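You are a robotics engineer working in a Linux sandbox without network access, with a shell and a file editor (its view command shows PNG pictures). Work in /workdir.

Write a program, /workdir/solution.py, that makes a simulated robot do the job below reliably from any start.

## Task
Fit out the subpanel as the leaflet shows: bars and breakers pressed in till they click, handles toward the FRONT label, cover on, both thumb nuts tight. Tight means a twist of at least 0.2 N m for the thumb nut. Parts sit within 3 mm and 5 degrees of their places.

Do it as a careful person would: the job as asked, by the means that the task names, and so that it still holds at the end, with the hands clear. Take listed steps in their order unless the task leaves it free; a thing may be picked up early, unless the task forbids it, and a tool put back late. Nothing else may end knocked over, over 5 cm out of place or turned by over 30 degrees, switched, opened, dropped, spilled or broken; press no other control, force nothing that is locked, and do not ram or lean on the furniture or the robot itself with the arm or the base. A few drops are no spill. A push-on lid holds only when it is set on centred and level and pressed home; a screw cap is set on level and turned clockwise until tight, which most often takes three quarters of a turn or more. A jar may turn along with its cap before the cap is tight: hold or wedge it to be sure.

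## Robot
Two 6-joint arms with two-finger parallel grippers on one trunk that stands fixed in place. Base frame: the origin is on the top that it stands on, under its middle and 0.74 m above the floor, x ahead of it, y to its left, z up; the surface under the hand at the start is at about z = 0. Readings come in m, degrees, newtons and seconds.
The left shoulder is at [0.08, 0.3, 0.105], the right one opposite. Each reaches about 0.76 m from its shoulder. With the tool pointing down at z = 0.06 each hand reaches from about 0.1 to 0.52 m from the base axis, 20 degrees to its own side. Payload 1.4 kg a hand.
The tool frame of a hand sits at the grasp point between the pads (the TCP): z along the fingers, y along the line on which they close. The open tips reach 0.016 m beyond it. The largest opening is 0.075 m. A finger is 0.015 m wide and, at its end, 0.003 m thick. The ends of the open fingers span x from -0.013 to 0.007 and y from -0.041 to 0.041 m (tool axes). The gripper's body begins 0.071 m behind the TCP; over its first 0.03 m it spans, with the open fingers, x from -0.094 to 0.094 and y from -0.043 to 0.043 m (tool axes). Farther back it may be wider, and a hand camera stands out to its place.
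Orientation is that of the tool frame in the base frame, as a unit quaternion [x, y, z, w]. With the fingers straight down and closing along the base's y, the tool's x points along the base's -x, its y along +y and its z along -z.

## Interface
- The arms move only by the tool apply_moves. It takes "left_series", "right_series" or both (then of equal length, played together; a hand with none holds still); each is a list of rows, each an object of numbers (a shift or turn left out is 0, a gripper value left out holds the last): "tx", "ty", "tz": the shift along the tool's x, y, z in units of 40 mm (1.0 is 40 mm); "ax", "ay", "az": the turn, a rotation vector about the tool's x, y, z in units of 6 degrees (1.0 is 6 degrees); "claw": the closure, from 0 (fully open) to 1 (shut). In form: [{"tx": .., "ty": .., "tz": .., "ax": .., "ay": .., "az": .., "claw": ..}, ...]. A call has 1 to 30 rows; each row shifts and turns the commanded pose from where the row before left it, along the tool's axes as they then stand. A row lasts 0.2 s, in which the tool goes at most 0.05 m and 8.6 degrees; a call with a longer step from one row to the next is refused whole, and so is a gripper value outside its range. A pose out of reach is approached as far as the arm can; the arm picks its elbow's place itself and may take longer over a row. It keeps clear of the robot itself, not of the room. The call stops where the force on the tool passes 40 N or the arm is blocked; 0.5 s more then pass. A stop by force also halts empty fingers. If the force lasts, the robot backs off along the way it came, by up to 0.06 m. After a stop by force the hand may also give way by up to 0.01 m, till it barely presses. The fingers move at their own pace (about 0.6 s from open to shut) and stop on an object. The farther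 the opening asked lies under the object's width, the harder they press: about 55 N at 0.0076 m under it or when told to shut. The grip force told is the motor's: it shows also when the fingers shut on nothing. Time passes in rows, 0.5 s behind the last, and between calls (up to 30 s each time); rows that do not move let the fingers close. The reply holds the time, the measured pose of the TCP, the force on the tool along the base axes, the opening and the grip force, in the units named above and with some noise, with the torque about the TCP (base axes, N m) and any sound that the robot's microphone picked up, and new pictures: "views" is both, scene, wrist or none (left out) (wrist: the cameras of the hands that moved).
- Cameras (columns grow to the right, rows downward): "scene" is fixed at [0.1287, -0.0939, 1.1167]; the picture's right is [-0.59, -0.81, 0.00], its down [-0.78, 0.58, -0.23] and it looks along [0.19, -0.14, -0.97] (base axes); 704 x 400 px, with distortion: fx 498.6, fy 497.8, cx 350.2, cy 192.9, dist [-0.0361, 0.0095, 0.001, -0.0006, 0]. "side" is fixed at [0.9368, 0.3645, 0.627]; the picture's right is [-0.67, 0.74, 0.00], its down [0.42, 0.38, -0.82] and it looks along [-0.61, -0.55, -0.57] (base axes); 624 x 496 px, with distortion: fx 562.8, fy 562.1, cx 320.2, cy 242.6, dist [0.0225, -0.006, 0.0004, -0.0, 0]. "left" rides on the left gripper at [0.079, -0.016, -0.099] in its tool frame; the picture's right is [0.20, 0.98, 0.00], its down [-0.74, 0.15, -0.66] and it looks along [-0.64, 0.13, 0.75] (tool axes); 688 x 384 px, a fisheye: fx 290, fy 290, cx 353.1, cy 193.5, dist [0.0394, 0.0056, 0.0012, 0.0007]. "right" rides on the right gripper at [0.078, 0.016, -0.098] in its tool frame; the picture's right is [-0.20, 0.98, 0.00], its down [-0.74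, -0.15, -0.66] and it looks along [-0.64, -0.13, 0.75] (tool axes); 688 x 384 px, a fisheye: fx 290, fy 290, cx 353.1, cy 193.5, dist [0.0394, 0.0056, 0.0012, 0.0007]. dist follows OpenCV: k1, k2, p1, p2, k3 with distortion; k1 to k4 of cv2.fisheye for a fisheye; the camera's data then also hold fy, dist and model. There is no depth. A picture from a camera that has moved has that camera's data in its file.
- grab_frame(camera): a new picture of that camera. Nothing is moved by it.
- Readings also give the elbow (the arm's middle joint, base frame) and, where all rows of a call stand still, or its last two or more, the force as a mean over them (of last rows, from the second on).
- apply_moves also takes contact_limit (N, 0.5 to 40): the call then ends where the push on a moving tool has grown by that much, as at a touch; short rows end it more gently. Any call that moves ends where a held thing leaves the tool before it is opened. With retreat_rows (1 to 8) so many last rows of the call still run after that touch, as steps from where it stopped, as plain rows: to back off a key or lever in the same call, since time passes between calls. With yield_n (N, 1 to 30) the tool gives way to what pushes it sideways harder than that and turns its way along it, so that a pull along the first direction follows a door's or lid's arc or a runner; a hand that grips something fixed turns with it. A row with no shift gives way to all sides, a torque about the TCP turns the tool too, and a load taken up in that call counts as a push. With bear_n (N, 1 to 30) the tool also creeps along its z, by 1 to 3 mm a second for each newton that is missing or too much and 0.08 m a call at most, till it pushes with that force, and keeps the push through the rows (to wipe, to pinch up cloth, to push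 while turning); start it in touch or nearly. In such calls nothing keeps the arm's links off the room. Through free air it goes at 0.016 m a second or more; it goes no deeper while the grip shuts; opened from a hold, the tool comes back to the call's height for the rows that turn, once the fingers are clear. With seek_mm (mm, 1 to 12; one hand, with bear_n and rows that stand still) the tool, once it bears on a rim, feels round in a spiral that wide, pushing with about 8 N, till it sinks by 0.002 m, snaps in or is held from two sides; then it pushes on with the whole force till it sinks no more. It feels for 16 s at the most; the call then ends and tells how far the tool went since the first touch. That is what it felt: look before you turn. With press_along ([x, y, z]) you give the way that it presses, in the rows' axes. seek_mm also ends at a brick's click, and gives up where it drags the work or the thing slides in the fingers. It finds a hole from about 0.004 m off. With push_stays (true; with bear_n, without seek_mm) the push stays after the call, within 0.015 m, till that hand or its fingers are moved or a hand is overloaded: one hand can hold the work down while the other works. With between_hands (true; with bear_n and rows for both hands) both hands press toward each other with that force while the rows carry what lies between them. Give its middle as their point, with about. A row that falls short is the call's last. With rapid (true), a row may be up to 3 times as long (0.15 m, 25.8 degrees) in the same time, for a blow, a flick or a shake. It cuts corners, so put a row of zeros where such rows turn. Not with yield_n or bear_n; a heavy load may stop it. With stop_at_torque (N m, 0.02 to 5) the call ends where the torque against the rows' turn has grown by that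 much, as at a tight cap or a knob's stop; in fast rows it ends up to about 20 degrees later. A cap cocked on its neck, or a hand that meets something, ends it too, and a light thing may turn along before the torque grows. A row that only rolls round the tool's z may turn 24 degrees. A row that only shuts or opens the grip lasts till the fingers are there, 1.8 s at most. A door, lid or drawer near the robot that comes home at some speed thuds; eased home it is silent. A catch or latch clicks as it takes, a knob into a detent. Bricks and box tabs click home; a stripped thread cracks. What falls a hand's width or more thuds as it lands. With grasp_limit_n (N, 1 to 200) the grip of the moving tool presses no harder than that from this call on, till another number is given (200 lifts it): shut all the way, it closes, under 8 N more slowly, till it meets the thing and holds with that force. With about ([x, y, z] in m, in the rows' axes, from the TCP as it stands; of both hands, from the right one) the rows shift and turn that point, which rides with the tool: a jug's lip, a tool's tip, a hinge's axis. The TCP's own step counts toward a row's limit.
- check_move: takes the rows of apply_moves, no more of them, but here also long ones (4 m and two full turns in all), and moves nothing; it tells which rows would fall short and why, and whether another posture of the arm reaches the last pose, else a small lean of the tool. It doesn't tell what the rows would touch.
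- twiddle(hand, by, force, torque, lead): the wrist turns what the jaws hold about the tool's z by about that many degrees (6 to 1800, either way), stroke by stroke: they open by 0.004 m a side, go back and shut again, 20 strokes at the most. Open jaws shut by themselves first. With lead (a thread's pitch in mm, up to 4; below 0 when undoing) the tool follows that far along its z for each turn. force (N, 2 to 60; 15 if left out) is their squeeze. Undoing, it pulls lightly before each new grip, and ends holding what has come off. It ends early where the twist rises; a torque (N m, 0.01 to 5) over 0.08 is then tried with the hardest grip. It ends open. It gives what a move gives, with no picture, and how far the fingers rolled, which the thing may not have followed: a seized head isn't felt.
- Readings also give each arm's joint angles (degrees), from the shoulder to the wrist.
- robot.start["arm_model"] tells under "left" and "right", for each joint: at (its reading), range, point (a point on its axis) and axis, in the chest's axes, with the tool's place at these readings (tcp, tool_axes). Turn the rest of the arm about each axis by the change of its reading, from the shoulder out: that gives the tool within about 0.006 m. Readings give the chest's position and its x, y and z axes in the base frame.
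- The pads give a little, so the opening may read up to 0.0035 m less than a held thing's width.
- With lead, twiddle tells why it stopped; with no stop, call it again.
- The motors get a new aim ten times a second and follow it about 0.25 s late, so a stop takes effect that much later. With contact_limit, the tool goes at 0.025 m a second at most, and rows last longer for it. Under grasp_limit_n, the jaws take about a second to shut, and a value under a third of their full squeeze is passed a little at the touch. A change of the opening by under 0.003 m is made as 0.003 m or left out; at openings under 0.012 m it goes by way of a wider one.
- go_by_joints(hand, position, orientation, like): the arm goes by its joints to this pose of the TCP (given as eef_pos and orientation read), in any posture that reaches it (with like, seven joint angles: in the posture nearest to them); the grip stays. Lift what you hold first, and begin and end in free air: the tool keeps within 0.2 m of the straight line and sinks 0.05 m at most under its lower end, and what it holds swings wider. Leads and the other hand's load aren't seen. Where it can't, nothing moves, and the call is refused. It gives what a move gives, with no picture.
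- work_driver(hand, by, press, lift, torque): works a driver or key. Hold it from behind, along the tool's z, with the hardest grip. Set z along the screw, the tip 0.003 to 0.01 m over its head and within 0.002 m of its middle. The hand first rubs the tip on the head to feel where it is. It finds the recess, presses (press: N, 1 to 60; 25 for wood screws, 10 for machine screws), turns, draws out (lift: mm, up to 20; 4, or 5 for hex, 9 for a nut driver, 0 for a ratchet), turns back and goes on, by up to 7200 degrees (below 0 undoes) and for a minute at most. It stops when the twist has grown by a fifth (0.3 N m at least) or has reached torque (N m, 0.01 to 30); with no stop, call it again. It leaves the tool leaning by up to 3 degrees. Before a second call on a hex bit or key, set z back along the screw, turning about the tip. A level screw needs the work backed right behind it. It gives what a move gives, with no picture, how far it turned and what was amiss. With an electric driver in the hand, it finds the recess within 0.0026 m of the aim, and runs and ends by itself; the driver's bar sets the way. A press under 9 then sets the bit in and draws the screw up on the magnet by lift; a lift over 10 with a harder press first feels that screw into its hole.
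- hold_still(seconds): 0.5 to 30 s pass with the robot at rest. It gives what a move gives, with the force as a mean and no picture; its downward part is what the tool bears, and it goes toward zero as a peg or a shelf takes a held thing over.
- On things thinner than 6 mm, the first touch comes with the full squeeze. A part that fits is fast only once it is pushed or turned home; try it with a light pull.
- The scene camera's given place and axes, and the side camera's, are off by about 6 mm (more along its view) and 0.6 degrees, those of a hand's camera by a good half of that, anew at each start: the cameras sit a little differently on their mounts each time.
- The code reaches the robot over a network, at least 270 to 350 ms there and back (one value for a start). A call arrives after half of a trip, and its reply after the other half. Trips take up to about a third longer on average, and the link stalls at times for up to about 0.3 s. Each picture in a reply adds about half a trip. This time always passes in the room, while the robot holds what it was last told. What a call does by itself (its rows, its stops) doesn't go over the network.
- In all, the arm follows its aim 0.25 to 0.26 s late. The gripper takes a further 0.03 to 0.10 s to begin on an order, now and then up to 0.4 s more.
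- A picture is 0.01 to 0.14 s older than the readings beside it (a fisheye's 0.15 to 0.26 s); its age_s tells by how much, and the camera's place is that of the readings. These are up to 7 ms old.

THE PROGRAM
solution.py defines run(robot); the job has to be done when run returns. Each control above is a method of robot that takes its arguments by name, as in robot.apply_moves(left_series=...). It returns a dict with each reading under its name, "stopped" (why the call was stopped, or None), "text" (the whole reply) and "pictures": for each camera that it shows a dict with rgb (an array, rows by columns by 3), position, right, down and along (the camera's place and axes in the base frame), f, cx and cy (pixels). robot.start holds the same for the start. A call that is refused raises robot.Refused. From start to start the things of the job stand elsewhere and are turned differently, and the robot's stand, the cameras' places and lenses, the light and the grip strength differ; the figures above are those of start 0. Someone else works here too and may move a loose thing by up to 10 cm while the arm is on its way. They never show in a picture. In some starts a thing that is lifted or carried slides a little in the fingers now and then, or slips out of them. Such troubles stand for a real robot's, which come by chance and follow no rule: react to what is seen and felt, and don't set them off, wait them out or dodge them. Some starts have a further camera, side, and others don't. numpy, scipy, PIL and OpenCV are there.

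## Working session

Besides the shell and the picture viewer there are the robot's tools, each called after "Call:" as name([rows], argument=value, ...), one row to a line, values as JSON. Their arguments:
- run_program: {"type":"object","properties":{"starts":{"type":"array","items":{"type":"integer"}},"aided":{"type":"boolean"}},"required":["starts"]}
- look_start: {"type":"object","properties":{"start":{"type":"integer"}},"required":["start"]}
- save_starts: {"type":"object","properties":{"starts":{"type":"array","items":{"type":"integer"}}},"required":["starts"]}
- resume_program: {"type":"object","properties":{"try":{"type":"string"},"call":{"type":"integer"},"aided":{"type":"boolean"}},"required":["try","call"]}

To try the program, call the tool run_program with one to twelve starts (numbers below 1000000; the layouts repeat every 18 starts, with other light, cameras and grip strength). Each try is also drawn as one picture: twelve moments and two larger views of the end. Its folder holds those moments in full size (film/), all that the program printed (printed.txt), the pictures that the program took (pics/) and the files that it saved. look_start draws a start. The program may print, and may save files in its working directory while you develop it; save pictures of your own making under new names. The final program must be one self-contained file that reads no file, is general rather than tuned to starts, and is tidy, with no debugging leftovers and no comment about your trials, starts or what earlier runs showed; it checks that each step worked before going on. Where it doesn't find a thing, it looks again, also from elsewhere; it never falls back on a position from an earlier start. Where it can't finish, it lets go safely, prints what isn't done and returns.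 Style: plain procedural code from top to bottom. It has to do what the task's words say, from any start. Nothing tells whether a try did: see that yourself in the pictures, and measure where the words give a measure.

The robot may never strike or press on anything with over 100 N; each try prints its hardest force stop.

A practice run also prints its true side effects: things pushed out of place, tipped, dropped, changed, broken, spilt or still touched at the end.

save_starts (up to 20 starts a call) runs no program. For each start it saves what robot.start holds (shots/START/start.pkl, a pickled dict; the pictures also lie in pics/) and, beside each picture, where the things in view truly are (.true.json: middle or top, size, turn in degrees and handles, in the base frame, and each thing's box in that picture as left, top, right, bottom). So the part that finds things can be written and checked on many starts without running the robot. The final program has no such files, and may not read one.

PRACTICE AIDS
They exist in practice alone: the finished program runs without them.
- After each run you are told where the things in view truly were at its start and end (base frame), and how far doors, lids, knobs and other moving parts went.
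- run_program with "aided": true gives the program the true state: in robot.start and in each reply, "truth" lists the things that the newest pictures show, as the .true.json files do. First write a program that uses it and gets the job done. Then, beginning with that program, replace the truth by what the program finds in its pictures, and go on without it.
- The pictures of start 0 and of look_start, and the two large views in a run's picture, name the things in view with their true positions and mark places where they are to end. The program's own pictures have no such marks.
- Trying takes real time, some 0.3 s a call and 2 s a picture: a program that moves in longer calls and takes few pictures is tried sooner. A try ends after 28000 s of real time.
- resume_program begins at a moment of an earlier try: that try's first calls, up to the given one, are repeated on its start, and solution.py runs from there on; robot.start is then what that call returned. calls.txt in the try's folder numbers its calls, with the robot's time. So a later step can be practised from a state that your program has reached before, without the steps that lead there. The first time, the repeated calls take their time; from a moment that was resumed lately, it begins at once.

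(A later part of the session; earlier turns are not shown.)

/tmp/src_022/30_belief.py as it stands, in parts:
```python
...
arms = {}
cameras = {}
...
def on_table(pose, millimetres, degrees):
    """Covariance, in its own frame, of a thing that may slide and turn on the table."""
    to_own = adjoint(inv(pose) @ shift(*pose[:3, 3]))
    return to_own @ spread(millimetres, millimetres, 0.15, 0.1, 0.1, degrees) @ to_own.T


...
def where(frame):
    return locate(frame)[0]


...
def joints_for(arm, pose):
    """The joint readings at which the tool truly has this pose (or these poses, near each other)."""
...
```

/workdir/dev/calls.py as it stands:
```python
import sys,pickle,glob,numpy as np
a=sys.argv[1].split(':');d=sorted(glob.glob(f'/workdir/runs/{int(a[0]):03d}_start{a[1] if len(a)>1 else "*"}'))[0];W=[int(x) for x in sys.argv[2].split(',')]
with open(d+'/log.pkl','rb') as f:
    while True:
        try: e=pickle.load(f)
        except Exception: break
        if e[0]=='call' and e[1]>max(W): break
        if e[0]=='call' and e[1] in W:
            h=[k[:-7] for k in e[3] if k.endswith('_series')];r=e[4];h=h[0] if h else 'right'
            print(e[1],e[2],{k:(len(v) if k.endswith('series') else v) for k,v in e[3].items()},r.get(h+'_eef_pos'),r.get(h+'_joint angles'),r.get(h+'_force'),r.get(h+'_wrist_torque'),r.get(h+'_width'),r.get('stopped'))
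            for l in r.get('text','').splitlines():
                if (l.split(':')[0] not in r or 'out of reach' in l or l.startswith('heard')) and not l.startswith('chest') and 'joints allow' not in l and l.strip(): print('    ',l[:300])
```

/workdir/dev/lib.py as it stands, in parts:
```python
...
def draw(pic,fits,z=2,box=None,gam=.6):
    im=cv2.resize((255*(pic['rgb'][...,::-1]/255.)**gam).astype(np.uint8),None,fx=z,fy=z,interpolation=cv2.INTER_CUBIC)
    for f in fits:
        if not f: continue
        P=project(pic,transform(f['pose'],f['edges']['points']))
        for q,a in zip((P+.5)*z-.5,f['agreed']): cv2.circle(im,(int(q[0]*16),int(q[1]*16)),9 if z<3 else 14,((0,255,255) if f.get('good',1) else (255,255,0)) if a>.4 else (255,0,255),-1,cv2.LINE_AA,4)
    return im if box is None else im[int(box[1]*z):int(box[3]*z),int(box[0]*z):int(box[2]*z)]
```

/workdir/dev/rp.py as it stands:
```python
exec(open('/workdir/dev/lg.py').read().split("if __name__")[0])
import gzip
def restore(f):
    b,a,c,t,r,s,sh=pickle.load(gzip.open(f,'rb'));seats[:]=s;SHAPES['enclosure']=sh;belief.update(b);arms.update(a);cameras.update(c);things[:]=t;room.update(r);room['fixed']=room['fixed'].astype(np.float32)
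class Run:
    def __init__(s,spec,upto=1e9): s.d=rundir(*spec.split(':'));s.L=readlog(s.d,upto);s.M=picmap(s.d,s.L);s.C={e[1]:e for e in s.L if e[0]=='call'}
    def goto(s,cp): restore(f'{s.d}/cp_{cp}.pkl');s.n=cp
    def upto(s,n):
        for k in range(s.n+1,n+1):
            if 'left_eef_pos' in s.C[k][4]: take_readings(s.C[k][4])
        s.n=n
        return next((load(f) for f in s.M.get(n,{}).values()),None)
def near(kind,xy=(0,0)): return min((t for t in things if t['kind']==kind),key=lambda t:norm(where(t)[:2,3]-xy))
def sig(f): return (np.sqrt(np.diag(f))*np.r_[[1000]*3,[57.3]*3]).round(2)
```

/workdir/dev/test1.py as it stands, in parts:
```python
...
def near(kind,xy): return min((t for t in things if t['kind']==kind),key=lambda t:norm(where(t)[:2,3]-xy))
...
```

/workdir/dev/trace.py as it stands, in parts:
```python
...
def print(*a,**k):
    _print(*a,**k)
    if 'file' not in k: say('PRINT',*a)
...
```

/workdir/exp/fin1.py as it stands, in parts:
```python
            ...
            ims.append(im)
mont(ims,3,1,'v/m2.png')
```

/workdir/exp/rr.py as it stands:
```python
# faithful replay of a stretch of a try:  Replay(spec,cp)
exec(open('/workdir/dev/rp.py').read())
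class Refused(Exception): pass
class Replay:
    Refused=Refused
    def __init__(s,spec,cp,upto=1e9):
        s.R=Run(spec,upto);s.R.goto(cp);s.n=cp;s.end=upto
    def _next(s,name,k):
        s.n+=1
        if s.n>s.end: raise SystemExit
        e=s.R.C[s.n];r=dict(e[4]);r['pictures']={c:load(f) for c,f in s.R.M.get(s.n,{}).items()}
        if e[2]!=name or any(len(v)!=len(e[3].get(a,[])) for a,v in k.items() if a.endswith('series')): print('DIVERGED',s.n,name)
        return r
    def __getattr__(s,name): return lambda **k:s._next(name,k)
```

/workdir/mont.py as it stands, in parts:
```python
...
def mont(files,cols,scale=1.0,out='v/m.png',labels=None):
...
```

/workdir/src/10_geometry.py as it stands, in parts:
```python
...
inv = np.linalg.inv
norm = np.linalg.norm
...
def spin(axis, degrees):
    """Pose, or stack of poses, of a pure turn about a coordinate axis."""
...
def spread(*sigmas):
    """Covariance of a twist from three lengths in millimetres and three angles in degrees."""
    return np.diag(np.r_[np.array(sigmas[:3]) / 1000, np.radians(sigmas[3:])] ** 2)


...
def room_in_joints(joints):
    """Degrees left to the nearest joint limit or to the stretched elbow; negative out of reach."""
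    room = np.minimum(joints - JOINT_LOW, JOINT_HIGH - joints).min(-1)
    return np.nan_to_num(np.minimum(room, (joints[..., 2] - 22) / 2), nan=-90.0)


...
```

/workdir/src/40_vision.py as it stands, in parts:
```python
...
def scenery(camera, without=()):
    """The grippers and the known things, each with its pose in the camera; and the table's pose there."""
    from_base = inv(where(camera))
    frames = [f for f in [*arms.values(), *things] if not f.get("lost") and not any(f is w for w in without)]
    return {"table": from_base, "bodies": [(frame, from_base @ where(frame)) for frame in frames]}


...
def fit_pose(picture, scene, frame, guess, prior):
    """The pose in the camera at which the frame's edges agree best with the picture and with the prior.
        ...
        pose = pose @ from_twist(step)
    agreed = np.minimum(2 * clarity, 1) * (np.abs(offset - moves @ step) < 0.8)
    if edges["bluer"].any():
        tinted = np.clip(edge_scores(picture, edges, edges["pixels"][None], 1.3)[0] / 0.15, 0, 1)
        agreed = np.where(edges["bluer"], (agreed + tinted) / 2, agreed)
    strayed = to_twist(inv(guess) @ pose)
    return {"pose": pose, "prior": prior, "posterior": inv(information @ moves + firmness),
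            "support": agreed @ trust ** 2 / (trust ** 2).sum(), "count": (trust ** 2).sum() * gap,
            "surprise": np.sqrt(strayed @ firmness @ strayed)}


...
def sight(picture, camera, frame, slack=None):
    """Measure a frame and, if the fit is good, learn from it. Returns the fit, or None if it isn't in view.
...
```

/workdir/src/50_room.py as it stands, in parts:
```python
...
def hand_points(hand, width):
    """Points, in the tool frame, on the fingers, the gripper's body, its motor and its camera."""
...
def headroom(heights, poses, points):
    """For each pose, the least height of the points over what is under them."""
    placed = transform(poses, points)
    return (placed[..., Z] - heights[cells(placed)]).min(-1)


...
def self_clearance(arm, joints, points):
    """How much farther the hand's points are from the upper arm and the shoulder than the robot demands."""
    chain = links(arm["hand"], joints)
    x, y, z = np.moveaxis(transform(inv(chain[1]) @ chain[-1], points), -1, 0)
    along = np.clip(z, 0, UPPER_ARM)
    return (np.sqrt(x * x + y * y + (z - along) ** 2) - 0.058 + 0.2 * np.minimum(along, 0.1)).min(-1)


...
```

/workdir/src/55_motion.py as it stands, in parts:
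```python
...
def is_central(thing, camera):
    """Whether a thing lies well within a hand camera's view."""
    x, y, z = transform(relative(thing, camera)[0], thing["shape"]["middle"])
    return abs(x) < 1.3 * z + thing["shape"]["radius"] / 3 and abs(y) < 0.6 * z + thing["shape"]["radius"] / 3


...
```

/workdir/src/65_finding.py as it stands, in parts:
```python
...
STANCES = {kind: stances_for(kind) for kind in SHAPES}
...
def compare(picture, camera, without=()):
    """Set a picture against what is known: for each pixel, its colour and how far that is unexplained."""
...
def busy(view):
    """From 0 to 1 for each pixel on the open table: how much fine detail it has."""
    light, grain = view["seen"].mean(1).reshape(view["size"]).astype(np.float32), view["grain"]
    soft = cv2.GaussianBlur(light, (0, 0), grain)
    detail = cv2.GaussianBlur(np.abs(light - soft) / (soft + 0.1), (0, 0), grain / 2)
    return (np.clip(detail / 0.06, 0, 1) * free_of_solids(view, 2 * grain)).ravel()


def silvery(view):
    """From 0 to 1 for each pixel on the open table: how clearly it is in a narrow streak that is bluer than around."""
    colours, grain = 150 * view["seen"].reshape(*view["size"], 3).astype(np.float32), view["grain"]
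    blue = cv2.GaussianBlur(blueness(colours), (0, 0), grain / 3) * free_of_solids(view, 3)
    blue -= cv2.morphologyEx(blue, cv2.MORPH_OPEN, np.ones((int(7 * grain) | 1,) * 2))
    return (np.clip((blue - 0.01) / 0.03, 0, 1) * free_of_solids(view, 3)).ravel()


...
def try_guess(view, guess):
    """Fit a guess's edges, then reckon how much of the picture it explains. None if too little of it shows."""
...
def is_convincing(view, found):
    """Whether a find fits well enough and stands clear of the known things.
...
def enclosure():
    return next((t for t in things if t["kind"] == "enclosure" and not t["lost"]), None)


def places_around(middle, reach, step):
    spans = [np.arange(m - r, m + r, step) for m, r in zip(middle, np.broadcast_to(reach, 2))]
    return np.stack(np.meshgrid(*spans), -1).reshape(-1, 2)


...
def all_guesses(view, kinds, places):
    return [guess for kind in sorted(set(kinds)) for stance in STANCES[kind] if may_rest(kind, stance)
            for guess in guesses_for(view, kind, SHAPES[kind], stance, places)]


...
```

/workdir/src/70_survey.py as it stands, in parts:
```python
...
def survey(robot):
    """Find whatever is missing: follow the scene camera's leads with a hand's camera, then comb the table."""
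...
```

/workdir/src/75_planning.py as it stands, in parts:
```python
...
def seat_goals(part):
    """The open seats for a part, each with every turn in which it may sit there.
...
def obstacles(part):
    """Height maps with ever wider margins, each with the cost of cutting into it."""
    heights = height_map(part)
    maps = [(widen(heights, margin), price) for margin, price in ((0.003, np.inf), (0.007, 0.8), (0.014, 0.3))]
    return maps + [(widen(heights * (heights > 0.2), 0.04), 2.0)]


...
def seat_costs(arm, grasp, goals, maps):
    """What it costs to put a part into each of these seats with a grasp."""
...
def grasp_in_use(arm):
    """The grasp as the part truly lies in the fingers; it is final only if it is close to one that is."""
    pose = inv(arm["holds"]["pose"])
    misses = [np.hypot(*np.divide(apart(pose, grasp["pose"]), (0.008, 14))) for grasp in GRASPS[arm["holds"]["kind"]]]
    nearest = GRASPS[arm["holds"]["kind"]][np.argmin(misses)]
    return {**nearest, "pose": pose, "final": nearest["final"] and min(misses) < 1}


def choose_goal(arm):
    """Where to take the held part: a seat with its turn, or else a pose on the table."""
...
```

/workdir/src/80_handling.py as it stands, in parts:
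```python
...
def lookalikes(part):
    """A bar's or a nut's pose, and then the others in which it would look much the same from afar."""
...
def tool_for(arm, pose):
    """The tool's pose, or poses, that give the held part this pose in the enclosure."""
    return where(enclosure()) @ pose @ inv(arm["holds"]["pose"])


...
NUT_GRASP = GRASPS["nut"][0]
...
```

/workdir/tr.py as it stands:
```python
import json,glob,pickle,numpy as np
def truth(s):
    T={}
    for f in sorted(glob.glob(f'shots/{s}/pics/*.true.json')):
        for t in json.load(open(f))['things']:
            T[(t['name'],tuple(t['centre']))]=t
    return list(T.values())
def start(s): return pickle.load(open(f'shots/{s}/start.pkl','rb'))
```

View /workdir/runs/032_start87/film.png

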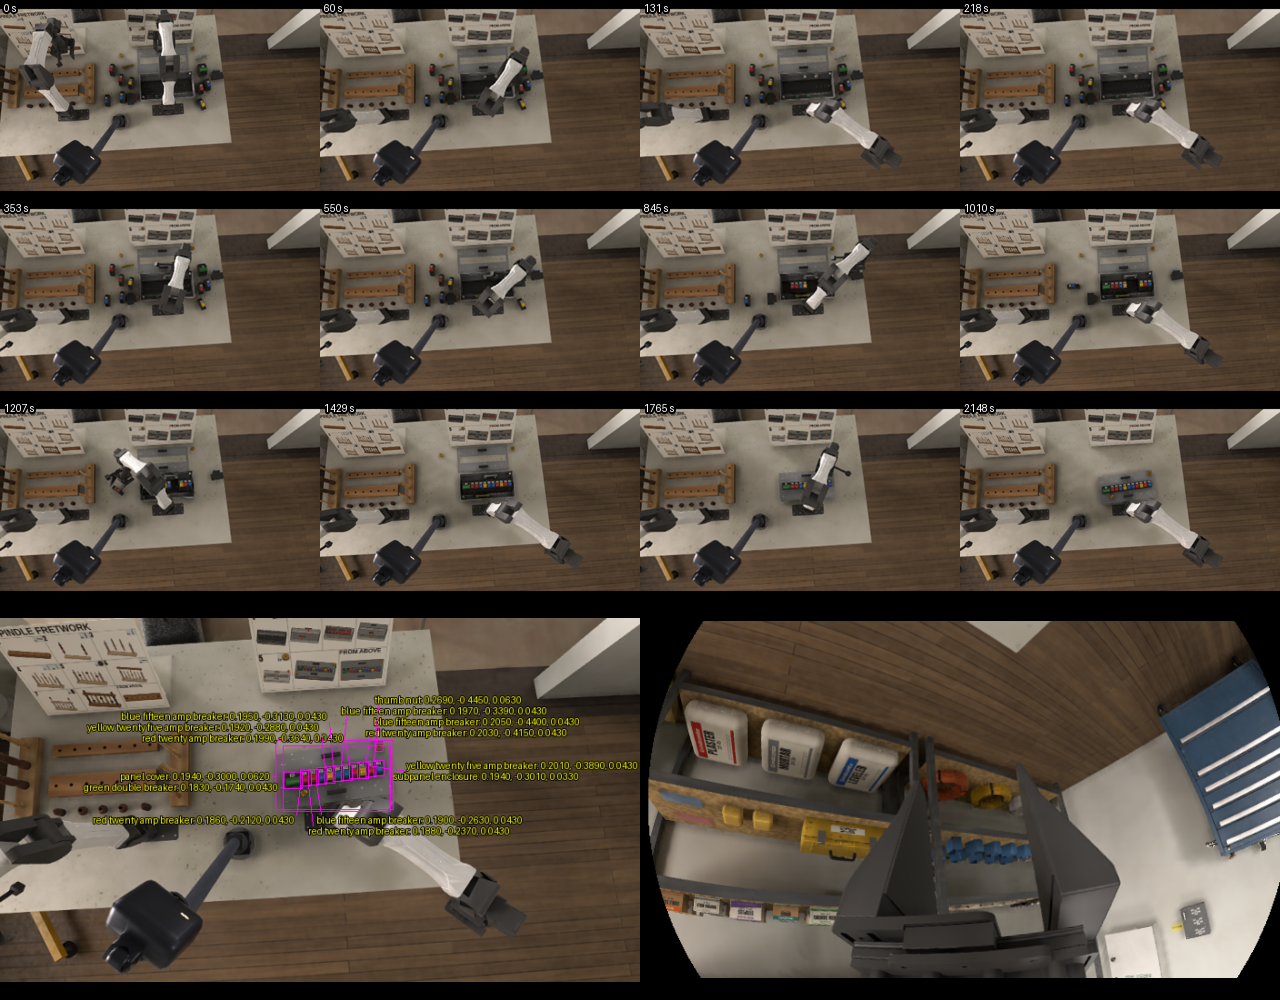

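```bash
cd /workdir && python dev/calls.py 032:87 716,717,718,719,720,721,722,723,724,725 | cut -c1-330; cat > exp/t.py <<'E'
exec(open('/workdir/exp/rr.py').read())
rb=Replay('032:87',710,719);arm=arms['right']
g=choose_goal(arm);grasp=grasp_in_use(arm);maps=obstacles(arm['holds'])
goals=seat_goals(arm['holds']);print(seat_costs(arm,grasp,goals,maps).round(2))
P=hand_points('right',0.025);P=P[P[:,Z]<-.03]
for a in range(0,121,15):
    j=joints_for(arm,tool_for(arm,g['pose']@spin(Z,-a)));print(a,j.round(1),room_in_joints(j).round(1),self_clearance(arm,j,P).round(4))
print('all turns')
for a in range(0,360,15):
    j=joints_for(arm,tool_for(arm,g['seat']['pose']@spin(Z,-a)));print(a,j.round(1),room_in_joints(j).round(1),self_clearance(arm,j,P).round(4),headroom(maps[0][0],tool_for(arm,g['seat']['pose']@spin(Z,-a))[None],P).round(3))
arm=arms['left']
print('left')
for a in range(0,360,30):
    j=joints_for(arm,where(enclosure())@g['seat']['pose']@spin(Z,-a)@NUT_GRASP['pose']);print(a,j.round(1),room_in_joints(j).round(1))
E
OMP_NUM_THREADS=1 python exp/t.py
```

```text
716 apply_moves {'right_series': 1, 'views': 'wrist'} [0.1396, -0.1488, 0.0916] [46.4, -27.9, 0.0, 133.4, 73.2, 88.7, 103.6] [0.3, 0.7, 1.4] [-0.02, -0.02, 0.0] 0.0242 None
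717 apply_moves {'right_series': 6} [0.1397, -0.1495, 0.0803] [46.2, -27.5, 0.0, 135.7, 70.8, 88.7, 103.4] [0.4, 1.5, 1.6] [-0.31, 0.14, -0.05] 0.0242 None
718 apply_moves {'right_series': 4} [0.1396, -0.1499, 0.0801] [46.3, -27.2, 0.0, 135.6, 71.0, 88.8, 103.4] [-0.4, -0.3, 1.6] [0.05, -0.04, -0.04] 0.0242 None
719 apply_moves {'right_series': 30} [0.1113, -0.1567, 0.0813] [59.8, -35.1, 0.0, 138.5, 63.0, 91.9, 49.6] [6.3, 5.6, 1.1] [-0.12, -0.01, -0.05] 0.0244 None
     right hand out of reach, approached as far as the arm can: row 15 (row 15: the arm would meet the robot's body; short by 0.006 m and 7.0 degrees)
720 apply_moves {'right_series': 30} [0.1113, -0.1568, 0.0813] [60.0, -34.9, 0.0, 138.4, 62.8, 91.8, 47.9] [8.0, 5.6, 1.3] [-0.06, 0.02, -0.08] 0.0244 None
721 apply_moves {'right_series': 30} [0.1113, -0.1568, 0.0813] [60.0, -34.9, 0.0, 138.4, 62.8, 91.8, 47.8] [8.6, 5.3, 1.3] [-0.08, 0.05, -0.06] 0.0244 None
722 apply_moves {'right_series': 30} [0.1112, -0.1569, 0.0813] [60.0, -34.9, 0.0, 138.4, 62.8, 91.8, 47.8] [8.5, 5.7, 0.2] [-0.05, 0.06, -0.05] 0.0242 None
723 apply_moves {'right_series': 25} [0.1081, -0.1532, 0.0797] [67.0, -34.2, 0.0, 138.1, 73.8, 98.8, 117.7] [10.7, -2.5, 7.7] [-0.01, -0.03, 0.07] 0.0242 None
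     right hand out of reach, approached as far as the arm can: row 10 (row 10: joint 6 at its end (1 is at the shoulder); short by 0.003 m and 6.0 degrees)
724 apply_moves {'right_series': 2, 'grasp_limit_n': 200} [0.0716, -0.1455, 0.0836] [68.7, -33.9, 0.0, 138.2, 75.0, 87.9, 117.7] [-1.1, 1.8, 3.3] [0.0, -0.11, 0.07] 0.0362 None
725 apply_moves {'right_series': 30} [0.0986, -0.1769, 0.0768] [74.5, -16.9, 0.0, 130.6, 75.1, 79.4, -54.1] [1.9, -1.1, 5.9] [0.0, -0.1, -0.07] 0.0362 None
[ inf 0.18  inf  inf  inf 0.18 0.18 0.18 0.18 0.18  inf  inf]
0 [ 46.5 -27.9 137.2  69.4   1.1 103.5] 14.5 0.0341
15 [ 48.7 -30.7 138.6  70.7   0.9 120.7] -2.7 0.0122
30 [ 52.3 -33.1 139.6  71.9   0.7 139.3] -21.3 -0.0048
45 [ 57.2 -34.5 140.2  72.7   0.5 159.2] -41.2 -0.0054
60 [  62.7  -34.8  140.3   73.     0.4 -180.3] -62.3 0.0017
75 [  68.   -34.   139.9   72.6    0.2 -160. ] -42.0 -0.004
90 [  72.4  -32.1  139.    71.8    0.2 -140.6] -22.6 -0.0018
105 [  75.4  -29.5  137.7   70.7    0.2 -122.6] -4.6 0.0154
120 [  77.   -26.5  136.2   69.4    0.2 -106. ] 12.0 0.0376
all turns
0 [ 52.3 -33.1 139.6  71.9   0.7 139.3] -21.3 -0.0048 [0.049]
15 [ 57.2 -34.5 140.2  72.7   0.5 159.2] -41.2 -0.0054 [0.049]
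30 [  62.7  -34.8  140.3   73.     0.4 -180.3] -62.3 0.0017 [0.049]
45 [  68.   -34.   139.9   72.6    0.2 -160. ] -42.0 -0.004 [0.049]
60 [  72.4  -32.1  139.    71.8    0.2 -140.6] -22.6 -0.0018 [0.049]
75 [  75.4  -29.5  137.7   70.7    0.2 -122.6] -4.6 0.0154 [0.049]
90 [  77.   -26.5  136.2   69.4    0.2 -106. ] 12.0 0.0376 [0.05]
105 [ 77.2 -23.4 134.4  68.3   0.3 -90.8] 19.7 0.0522 [0.05]
120 [ 76.5 -20.4 132.6  67.3   0.4 -76.5] 20.7 0.0604 [0.049]
135 [ 74.9 -17.7 130.8  66.5   0.6 -63.1] 21.5 0.0585 [0.049]
150 [ 72.7 -15.4 129.2  65.9   0.7 -50.3] 22.1 0.0603 [0.049]
165 [ 70.1 -13.6 127.9  65.5   0.9 -37.9] 22.5 0.0415 [0.049]
180 [ 67.1 -12.3 127.   65.2   1.  -25.9] 22.8 0.0206 [0.049]
195 [ 64.  -11.5 126.4  65.    1.1 -14. ] 23.0 0.0115 [0.049]
210 [ 60.8 -11.4 126.3  64.9   1.2  -2.2] 23.1 0.0151 [0.046]
225 [ 57.6 -11.8 126.7  64.9   1.3   9.6] 23.1 0.0211 [0.039]
240 [ 54.6 -12.8 127.5  65.    1.4  21.6] 23.0 0.0395 [0.029]
255 [ 51.8 -14.3 128.7  65.2   1.4  33.8] 22.8 0.0626 [0.029]
270 [ 49.3 -16.4 130.2  65.6   1.4  46.3] 22.4 0.0555 [0.029]
285 [ 47.3 -18.8 131.9  66.2   1.4  59.4] 21.8 0.0525 [0.036]
300 [ 46.1 -21.7 133.8  67.1   1.3  73.1] 20.9 0.0539 [0.029]
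315 [ 45.7 -24.8 135.6  68.2   1.2  87.7] 19.8 0.0472 [0.029]
330 [ 46.5 -27.9 137.2  69.4   1.1 103.5] 14.5 0.0341 [0.029]
345 [ 48.7 -30.7 138.6  70.7   0.9 120.7] -2.7 0.0122 [0.039]
left
0 [-79.8   nan   nan   nan  -3.9   7.4] -90.0
30 [-82.2  62.3  19.8  96.1  -3.8  35. ] -8.1
60 [-83.9  50.1  43.2  85.   -3.7  63.3] 3.0
90 [-84.4  42.   57.6  78.7  -3.7  92.8] 9.3
120 [-83.4  35.9  67.9  74.5  -3.8 123.8] -5.8
150 [-81.   32.3  73.8  72.3  -3.8 156.2] -38.2
180 [ -77.9   31.7   74.7   72.    -3.9 -170.7] -52.7
210 [ -75.1   34.3   70.6   73.5   -4.  -137.9] -19.9
240 [ -73.6   39.7   61.7   77.    -4.  -106.4] 11.0
270 [-73.6  47.1  48.8  82.4  -4.  -76.4] 5.6
300 [-74.9  56.7  30.9  90.7  -4.  -47.7] -2.7
330 [-77.2   nan   nan   nan  -3.9 -20. ] -90.0
```

```bash
cd /workdir && python dev/tv.py 032:75 0-200 | cut -c1-170 | grep -v "inspect" | head -90; grep -h "out of reach" runs/03[12]_*/trace.txt | cut -c1-200 | head -30
```

```text
[0] == survey ['blue' 'brass' 'cover' 'green' 'nut' 'red' 'silver' 'yellow' 'enclosure']
[5] found enclosure enclosure 0 0 [266 -35] su 0.50 sc 1.24
[5] found cover cover 0 0 [469 -23] su 0.95 sc 1.14
[27] found nut nut 0 0 [541 186] su 0.96 sc 0.99
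[27] found brass brass 0 0 [478 249] su 0.86 sc 0.95
[27] found yellow yellow 0 0 [385 179] su 0.78 sc 0.55
[27] found red red 0 0 [402 326] su 0.89 sc 0.57
[30] found nut nut 0 0 [ 439 -326] su 0.82 sc 0.90
[30] found blue blue 0 0 [ 456 -386] su 0.77 sc 0.46
[32] found green green 0 0 [ 370 -279] su 0.90 sc 0.77
[34] found yellow yellow 2 2 [ 248 -367] su 0.73 sc 0.94
[34] found blue blue 0 0 [ 261 -302] su 0.74 sc 0.29
[37] found blue blue 0 0 [259 232] su 0.76 sc 0.55
[37] found blue blue 0 0 [267 286] su 0.82 sc 0.38
[37] found red red 0 0 [374 231] su 0.75 sc 0.26
[39] found red red 0 0 [227 177] su 0.79 sc 0.68
[43] found red red 0 0 [ 237 -257] su 0.72 sc 0.51
[122] found silver silver 1 1 [ 542 -264] su 0.72 sc 0.81
[125] surveyed missing [] real 490
[125] == brass st0 [479 250] left g0/0 cost 0.7 real 491 cpu 100 t 516
[128] look bra 0.81/0.8/601
[130] look bra 0.80/0.7/596
[131] down [1.1 -0.1 -1.8 0.4 -0.1 -0.3]
[132] width 0.0092
[134] look bra 0.63/0.5/459
[134] goal 0 in hand [-1.3 -0.2 0 0 -0.2 0.0]
[136] look bra 0.55/2.2/488 enc 0.71/1.8/1870
[138] look bra 0.57/1.4/483 enc 0.67/1.3/1853
[138] off [2.8 -0.2 2.7 0.3 -0.4 -0.2]
[141] look bra 0.54/1.2/495 enc 0.66/1.0/1762
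[141] off [-0.5 -2.5 0 0 0.2 -0.2]
[144] look bra 0.54/0.5/502 enc 0.64/0.7/1722
[144] off [-1.5 0.2 -1.3 -0.1 0.3 0.1]
[146] look bra 0.58/0.8/501 enc 0.63/0.7/1669
[146] off [-0.7 0.7 2.6 0.1 0 0.2]
[148] bear [-4 0 -1.0] F [0.9 -4.8 3.3] off [-2 -0.8 1.4 0.3 0.2 -0.1]
[149] bear [-2 3.5 -3.0] F [-4.8 -0.3 1.7] off [-0.6 2 1.1 0.5 0.1 -0.2]
[150] bear [-4 2 -1.5] F [-2.5 -1.2 1.0] off [-3 1.6 2.2 -0.2 -0.2 0.3]
[151] bear [-4 2 -3.0] F [-0.7 -5.8 3.5] off [-3.2 1.5 1.1 0.2 0.2 0.1]
[152] >> heard: snap
[152] bear [-1.5 1.5 -6.0] F [0.1 -1.8 5.5] off [-0.8 1 0.2 -0.2 -0.4 0.3]
[156] look bra 0.69/1.4/675 enc 0.61/0.9/2337
[156] off [-0.6 0.1 1.2 1.2 0.1 0]
[156] == silver st1 [ 550 -262] right g86/0 cost 4.9 real 560 cpu 106 t 588
[162] look sil 0.38/3.0/326 BAD
[163] look sil 0.40/3.0/355 BAD
[163] LOST silver [ 550. -262. 5.]
[163] PRINT Setback: the silver part is not seen where it should be
[163] == draw back
[166] == survey ['silver']
[190] found silver silver 2 2 [658 151] su 0.70 sc 0.66
[193] surveyed missing [] real 667
[193] LOST silver [658. 151. 17.]
[193] PRINT Setback: no part that is due is found within reach
[193] == draw back
[193] == survey ['silver']
[370]   >> left hand out of reach, approached as far as the arm can: row 3 (row 3: the arm would meet the robot's body; short by 0.006 m and 0.0 degrees)
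[372]   >> left hand out of reach, approached as far as the arm can: row 1 (row 1: the arm would meet the robot's body; short by 0.003 m and 0.0 degrees)
[42]   >> left hand out of reach, approached as far as the arm can: row 25 (row 25: the arm would meet the other arm; short by 0.016 m and 1.0 degrees)
[104]   >> right hand out of reach, approached as far as the arm can: row 5 (row 5: the arm would meet the robot's body; short by 0.004 m and 1.0 degrees)
[105]   >> right hand out of reach, approached as far as the arm can: row 1 (row 1: the arm would meet the robot's body; short by 0.004 m and 1.0 degrees)
[106]   >> right hand out of reach, approached as far as the arm can: row 2 (row 2: the arm would meet the robot's body; short by 0.005 m and 1.0 degrees)
[107]   >> right hand out of reach, approached as far as the arm can: row 1 (row 1: the arm would meet the robot's body; short by 0.004 m and 0.0 degrees)
[108]   >> right hand out of reach, approached as far as the arm can: row 1 (row 1: the arm would meet the robot's body; short by 0.006 m and 1.0 degrees)
[422]   >> right hand out of reach, approached as far as the arm can: row 3 (row 3: the arm would meet the robot's body; short by 0.003 m and 0.0 degrees)
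[62]   >> left hand out of reach, approached as far as the arm can: row 3 (row 3: the arm would meet the other arm; short by 0.003 m and 1.0 degrees)
[719]   >> right hand out of reach, approached as far as the arm can: row 15 (row 15: the arm would meet the robot's body; short by 0.006 m and 7.0 degrees)
[723]   >> right hand out of reach, approached as far as the arm can: row 10 (row 10: joint 6 at its end (1 is at the shoulder); short by 0.003 m and 6.0 degrees)
[729]   >> right hand out of reach, approached as far as the arm can: row 2 (row 2: the arm would meet the robot's body; short by 0.014 m and 4.0 degrees)
```

```bash
cd /workdir && python dev/lg.py 032:75 158,160,162,163 "plain='both',cols=2,z=1.0"
```

```text
(no output)
```

View /workdir/v/m1.png

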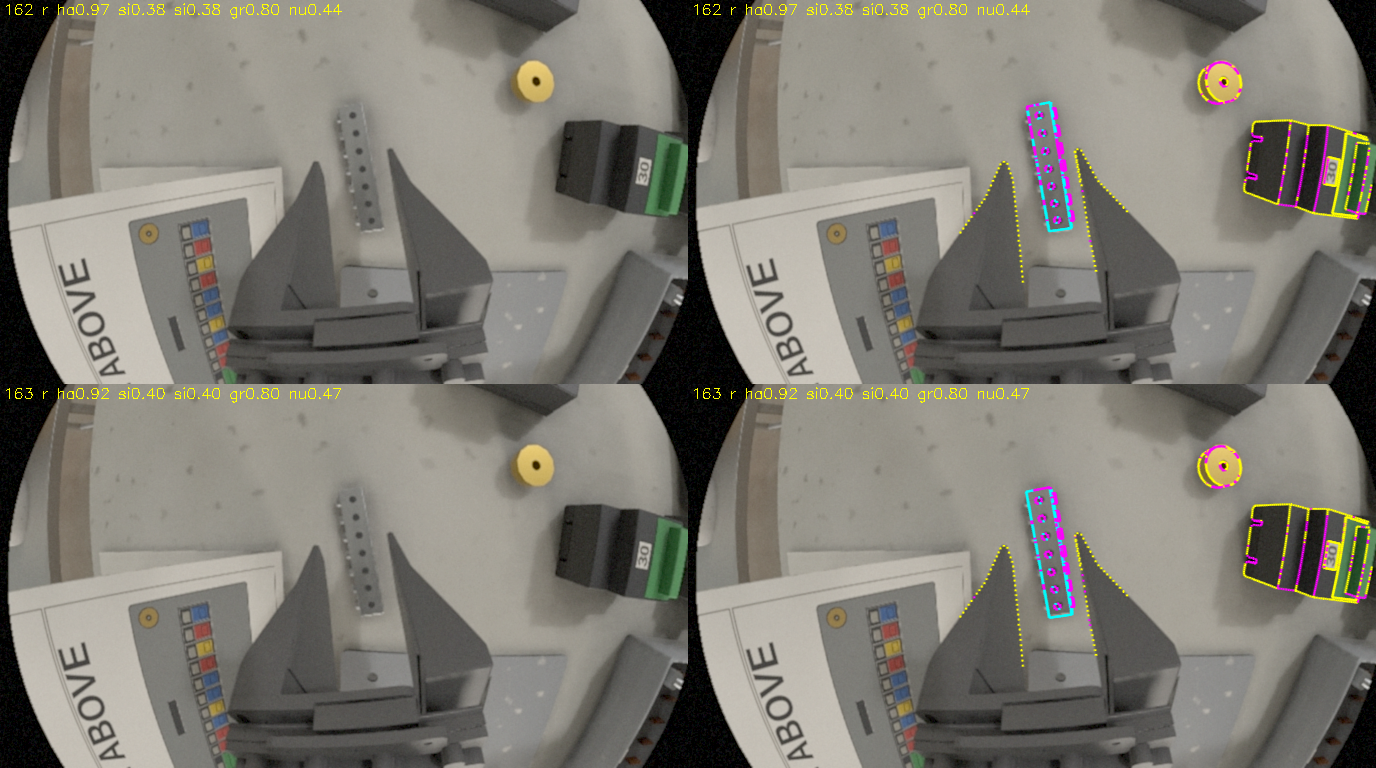

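```bash
cd /workdir && python dev/tv.py 032:75 43-125,166-200,560-606 | grep "inspect\|found" | tr '\n' ';' | cut -c1-3500; cat exp/fin3.py | head -30
```

```text
[43] found red red 0 0 [ 237 -257] su 0.72 sc 0.51;[43] inspect [ 605. -120.] 0;[45] inspect [ 545. -260.] 0;[50] inspect [282. 153.] 60;[53] inspect [ 315. -275.] 60;[57] inspect [605. -25.] 60;[59] inspect [610. 160.] 60;[64] inspect [ 115. -274.] 60;[66] inspect [ 360. -115.] 60;[71] inspect [610. 60.] 60;[76] inspect [115. -24.] 60;[81] inspect [ 490. -149.] 60;[83] inspect [365. -24.] 60;[85] inspect [240. -24.] 60;[87] inspect [ 115. -149.] 60;[89] inspect [365. 101.] 60;[94] inspect [490. 101.] 60;[96] inspect [115. 226.] 60;[101] inspect [ 240. -149.] 60;[103] inspect [115. 101.] 60;[108] inspect [ 240. -399.] 60;[114] inspect [280. 154.] -60;[117] inspect [ 610. -210.] -60;[122] found silver silver 1 1 [ 542 -264] su 0.72 sc 0.81;[169] inspect [ 535. -265.] 0;[172] inspect [ 610. -150.] 0;[174] inspect [ 315. -280.] 0;[176] inspect [283. 154.] 0;[180] inspect [605. -25.] 0;[185] inspect [610. 160.] 0;[190] found silver silver 2 2 [658 151] su 0.70 sc 0.66;[193] PRINT Setback: no part that is due is found within reach;[194] inspect [610. 160.] 0;[197] inspect [610. 55.] 0;[199] inspect [ 215. -415.] 0;[581] inspect [481. 227.] -60;[584] inspect [231. 352.] -60;[586] inspect [ 106. -273.] -60;[588] inspect [356. 352.] -60;[590] inspect [106. 352.] -60;[594] inspect [ 481. -398.] -60;[596] inspect [481. 352.] -60;[599] inspect [ 481. -148.] -60;[603] found silver silver 1 1 [ 537 -261] su 0.77 sc 0.64;
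exec(open('/workdir/exp/parts.py').read())
from tr import start
GREY=(62,62,63)
GF=dict(zt=16,n0=7,f0=-7,t0=2.2,i0=0,z1=-11,n1=7,f1=-21,t1=5.5,i1=0.3,z2=-48,n2=7,f2=-52,t2=22,i2=2,z3=-60,t3=23,zb=-5)
def fingers(g,w):
    g=type('g',(),g);s=[];h=w*500
    for a in (-1,1):
        sec=[[(x,a*(h+y),z) for x in xs for y in ys] for z,xs,ys in ((g.zt,(g.n0,g.f0),(g.i0,g.t0)),(g.z1,(g.n1,g.f1),(g.i1,g.t1)),(g.z2,(g.n2,g.f2),(g.i2,g.t2)))]
        s+=[hull(sec[0]+sec[1],GREY),hull(sec[1]+sec[2],GREY)]
    return s
def fsamples(pic,C,sol):
    T=pose([0,0,5]);S=edge_samples(pic,T@C,[(sol,T)],0,gap=2.5);k=S['differ']&(S['X'][:,2]>-.04);return {a:b[k] for a,b in S.items()}
groups=[]
for s in (10,4):
    L=pickle.load(open(f'runs/007_start{s}/log.pkl','rb'))
    for h in ('left','right'):
        F=sorted(glob.glob(f'runs/007_start{s}/pics/*{h}.png'))[1:6];R=[r for t,hh,r,B in L if t=='finger' and hh==h][:5]
        P=[load(f) for f in F];groups.append([[(p,r[h+'_width']) for p,r in zip(P,R)],inv(meas(R[0],h))@cam_pose(P[0]),h])
for s in range(18):
    st=start(s)
    for h in ('left','right'): p=st['pictures'][h];groups.append([[(p,st[h+'_width'])],inv(meas(st,h))@cam_pose(p),h])
for g in groups:
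    pic,w=g[0][0];g.append(g[1].copy());S=fsamples(pic,g[1],fingers(GF,w));sig=np.array([.003,.003,.005,.006,.006,.006]);f=lambda x:nudge(g[1],x*sig)
    J=np.stack([(proj(pic,tf(inv(f(e*.01)),S['X']))-S['p'])/.01 for e in np.eye(6)],2);x,sc=search(pic,S,J);g[1]=f(x);g.append(sc)
groups=[g for g in groups if g[4]>.13];print(len(groups))
free=[k for k in GF if k not in('z3','t3','zb')];G=dict(GF)
for reach in (5,4,3,3,2,2):
    D=[]
    for gi,g in enumerate(groups):
        for pic,w in g[0]:
```

```bash
cd /workdir && python dev/lg.py 032:75 50,122,172,174,190,603 "plain=True,cols=2,z=1.0"; cat > exp/t.py <<'E'
exec(open('/workdir/exp/rr.py').read())
R=Run('032:75',200)
def probe(cp,call,place):
    R.goto(cp);pic=R.upto(call);cam=cameras[pic['file'].split('_')[-1][:-4]]
    sight(pic,cam,cam['parent'])
    for t in things:
        if not t['lost'] and is_central(t,cam): sight(pic,cam,t)
    view=compare(pic,cam)
    G=all_guesses(view,['silver'],places_around(place,0.06,0.004));G.sort(key=promise,reverse=True)
    print(call,len(G))
    for g in G[:8]:
        f=try_guess(view,g);st=[s is g['stance'] for s in STANCES['silver']].index(True)
        print('  ',st,(g['pose'][:2,3]*1000).round(),round(g['score'],2),f and (round(f['support'],2),round(f['gain']/max(f['telling'],1),2),is_convincing(view,f)))
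    return view
print([c for c in R.M if 166<=c<=176 and R.M[c]])
v=probe(163,172,np.array([.545,-.262])) if os.path.exists(R.d+'/cp_163.pkl') else None
v2=probe(166,174,np.array([.545,-.262]))
cv2.imwrite('v/m2.png',np.vstack([np.hstack([(255*np.clip(x,0,1)).reshape(w['size']) for x in (silvery(w),busy(w))]) for w in (v,v2)]))
R.goto(156);pic=R.upto(163);cam=cameras['right'];part=near('silver');sight(pic,cam,arms['right']);sight(pic,cam,near('green'))
for pose in lookalikes(part):
    prior = on_table(pose, 2.5, 4) + spread(1.5, 1.5, 1.5, 0.7, 0.7, 0.7)
    fit = fit_pose(pic, scenery(cam, [part]), part, inv(where(cam)) @ pose, prior);print(pose[2,:3].round(1),fit['support'],fit['count'])
E
OMP_NUM_THREADS=1 python exp/t.py
```

```text
[169, 172, 174, 176]
172 24
   0 [ 533. -270.] 0.58 (np.float64(0.24), np.float64(-0.16), np.False_)
   0 [ 533. -266.] 0.55 (np.float64(0.31), np.float64(-0.05), np.False_)
   0 [ 537. -290.] 0.44 (np.float64(0.24), np.float64(-0.02), np.False_)
   0 [ 537. -290.] 0.44 (np.float64(0.3), np.float64(0.04), np.False_)
   0 [ 529. -250.] 0.38 (np.float64(0.29), np.float64(-0.11), np.False_)
   0 [ 529. -246.] 0.33 (np.float64(0.28), np.float64(-0.1), np.False_)
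   0 [ 541. -286.] 0.28 (np.float64(0.25), np.float64(-0.05), np.False_)
   0 [ 537. -266.] 0.28 (np.float64(0.26), np.float64(-0.09), np.False_)
174 26
   0 [ 537. -266.] 0.64 None
   0 [ 537. -266.] 0.59 None
   0 [ 545. -286.] 0.47 (np.float64(0.41), np.float64(0.17), np.False_)
   0 [ 545. -294.] 0.46 (np.float64(0.26), np.float64(0.09), np.False_)
   0 [ 533. -246.] 0.43 None
   0 [ 533. -246.] 0.41 None
   0 [ 545. -278.] 0.28 (np.float64(0.15), np.float64(-0.14), np.False_)
   1 [ 545. -286.] 0.5 (np.float64(0.47), np.float64(0.13), np.False_)
[-0.  1. -0.] 0.3817957001524449 326.0885410032699
[-0. -0. -1.] 0.4259734766543725 147.4484943695546
[0. 1. 0.] 0.7527541451867028 293.3386257277362
[-0.  0.  1.] 0.33812546177814773 235.9425929761927[ WARN:0@2.726] global loadsave.cpp:1063 imwrite_ Unsupported depth image for selected encoder is fallbacked to CV_8U.
```

View /workdir/v/m1.png

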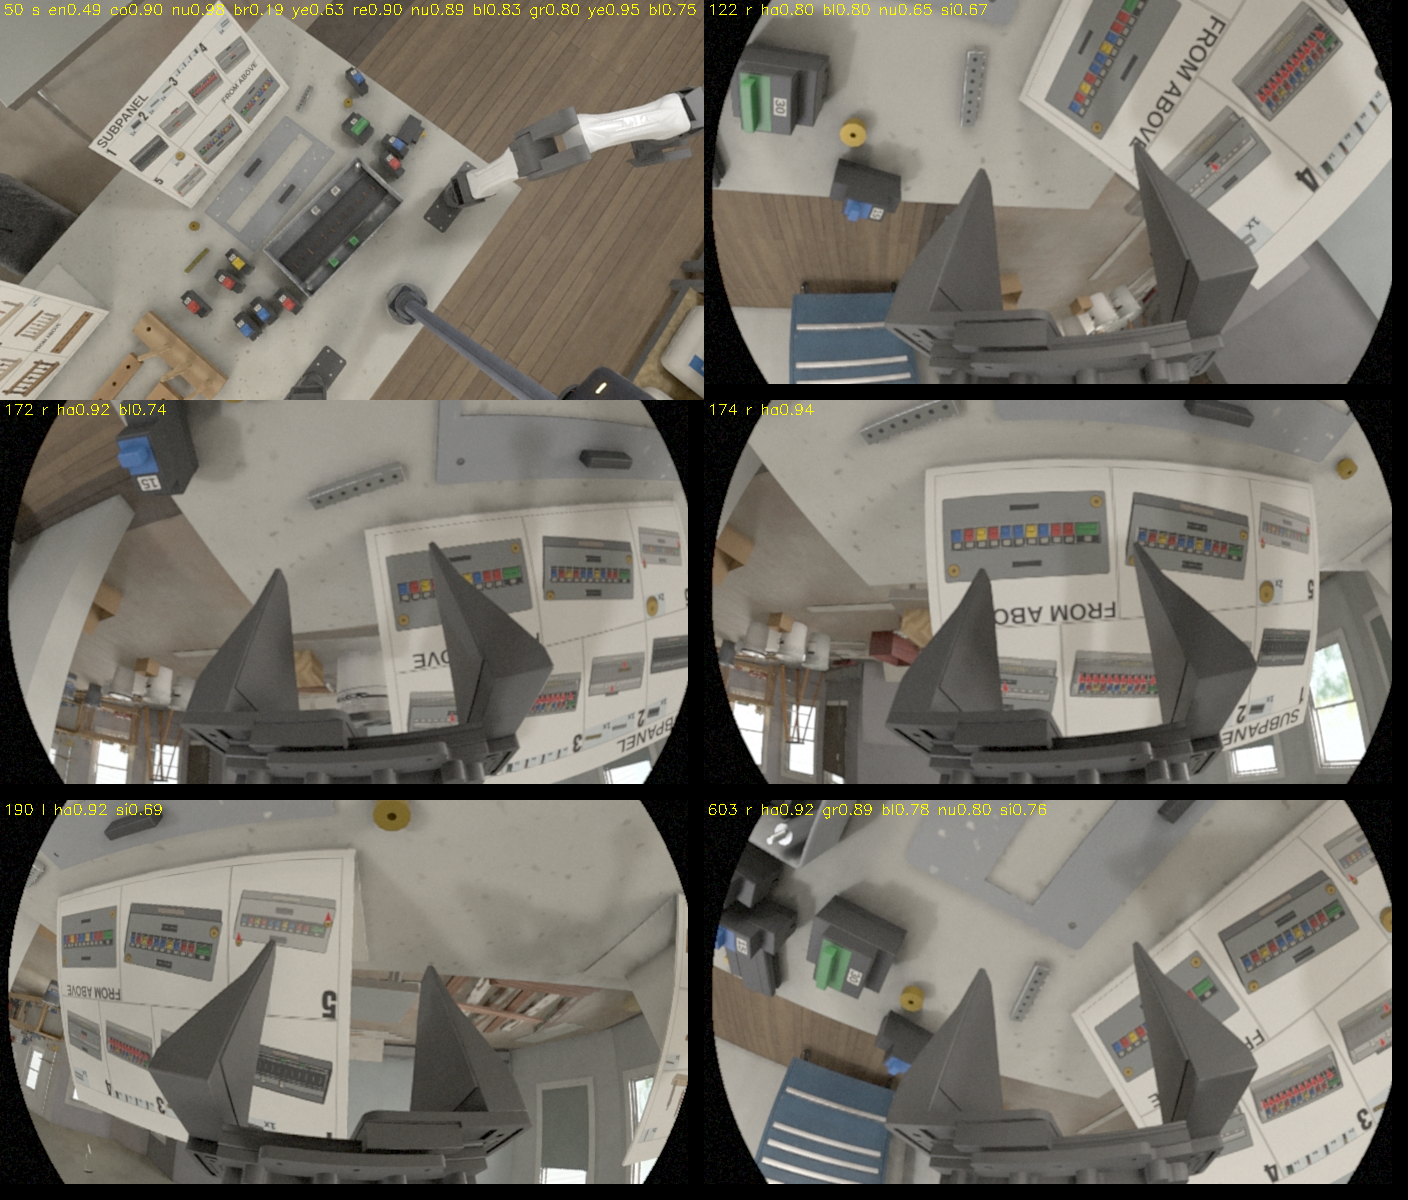

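```bash
cd /workdir && cat > exp/t.py <<'E'
exec(open('/workdir/exp/rr.py').read())
rb=Replay('032:75',166,172)
_tg=try_guess;F=[]
def try_guess(view,g):
    f=_tg(view,g);st=[s is g['stance'] for s in STANCES[g['kind']]].index(True);global V;V=view
    if g['kind']=='silver' and norm(g['pose'][:2,3]-(.54,-.265))<.03:
        print(rb.n,st,(g['pose'][:2,3]*1000).round(),round(np.degrees(np.arctan2(g['pose'][1,0],g['pose'][0,0]))),round(g['score'],2),f and (round(f['support'],2),round(f['surprise'],1),round(f['gain']/max(f['telling'],1),2),is_convincing(view,f)));F.append(f)
    return f
try: survey(rb)
except SystemExit: pass
mont([draw(V['picture'],[f],4,(290,40,430,130)) for f in F if f][:8]+[cv2.cvtColor(cv2.resize((255*np.clip(x,0,1)).reshape(V['size']).astype(np.uint8)[40:130,290:430],None,fx=4,fy=4),cv2.COLOR_GRAY2BGR) for x in (silvery(V),busy(V))],3,1,'v/m1.png')
E
OMP_NUM_THREADS=1 python exp/t.py
```

```text
172 0 [ 533. -271.] -70 0.58 (np.float64(0.39), np.float64(3.6), np.float64(-0.23), np.False_)
172 0 [ 533. -270.] 110 0.55 (np.float64(0.33), np.float64(2.1), np.float64(0.08), np.False_)
172 1 [ 538. -274.] 120 0.44 (np.float64(0.66), np.float64(5.9), np.float64(-0.13), np.False_)
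172 1 [ 541. -287.] -60 0.43 (np.float64(0.4), np.float64(4.6), np.float64(-0.04), np.False_)
172 2 [ 533. -271.] -70 0.58 (np.float64(0.39), np.float64(2.5), np.float64(0.12), np.False_)
172 2 [ 533. -270.] 110 0.53 (np.float64(0.4), np.float64(2.1), np.float64(0.12), np.False_)
172 0 [ 541. -294.] 110 0.46 (np.float64(0.25), np.float64(2.0), np.float64(-0.02), np.False_)
172 0 [ 537. -291.] -70 0.43 (np.float64(0.25), np.float64(2.1), np.float64(-0.02), np.False_)
172 1 [ 546. -294.] 120 0.36 (np.float64(0.51), np.float64(5.2), np.float64(-0.18), np.False_)
172 1 [ 546. -283.] 70 0.26 (np.float64(0.17), np.float64(1.9), np.float64(-0.15), np.False_)
172 2 [ 537. -291.] -70 0.49 (np.float64(0.31), np.float64(2.7), np.float64(0.03), np.False_)
172 2 [ 537. -290.] 110 0.45 (np.float64(0.31), np.float64(2.6), np.float64(0.03), np.False_)
```

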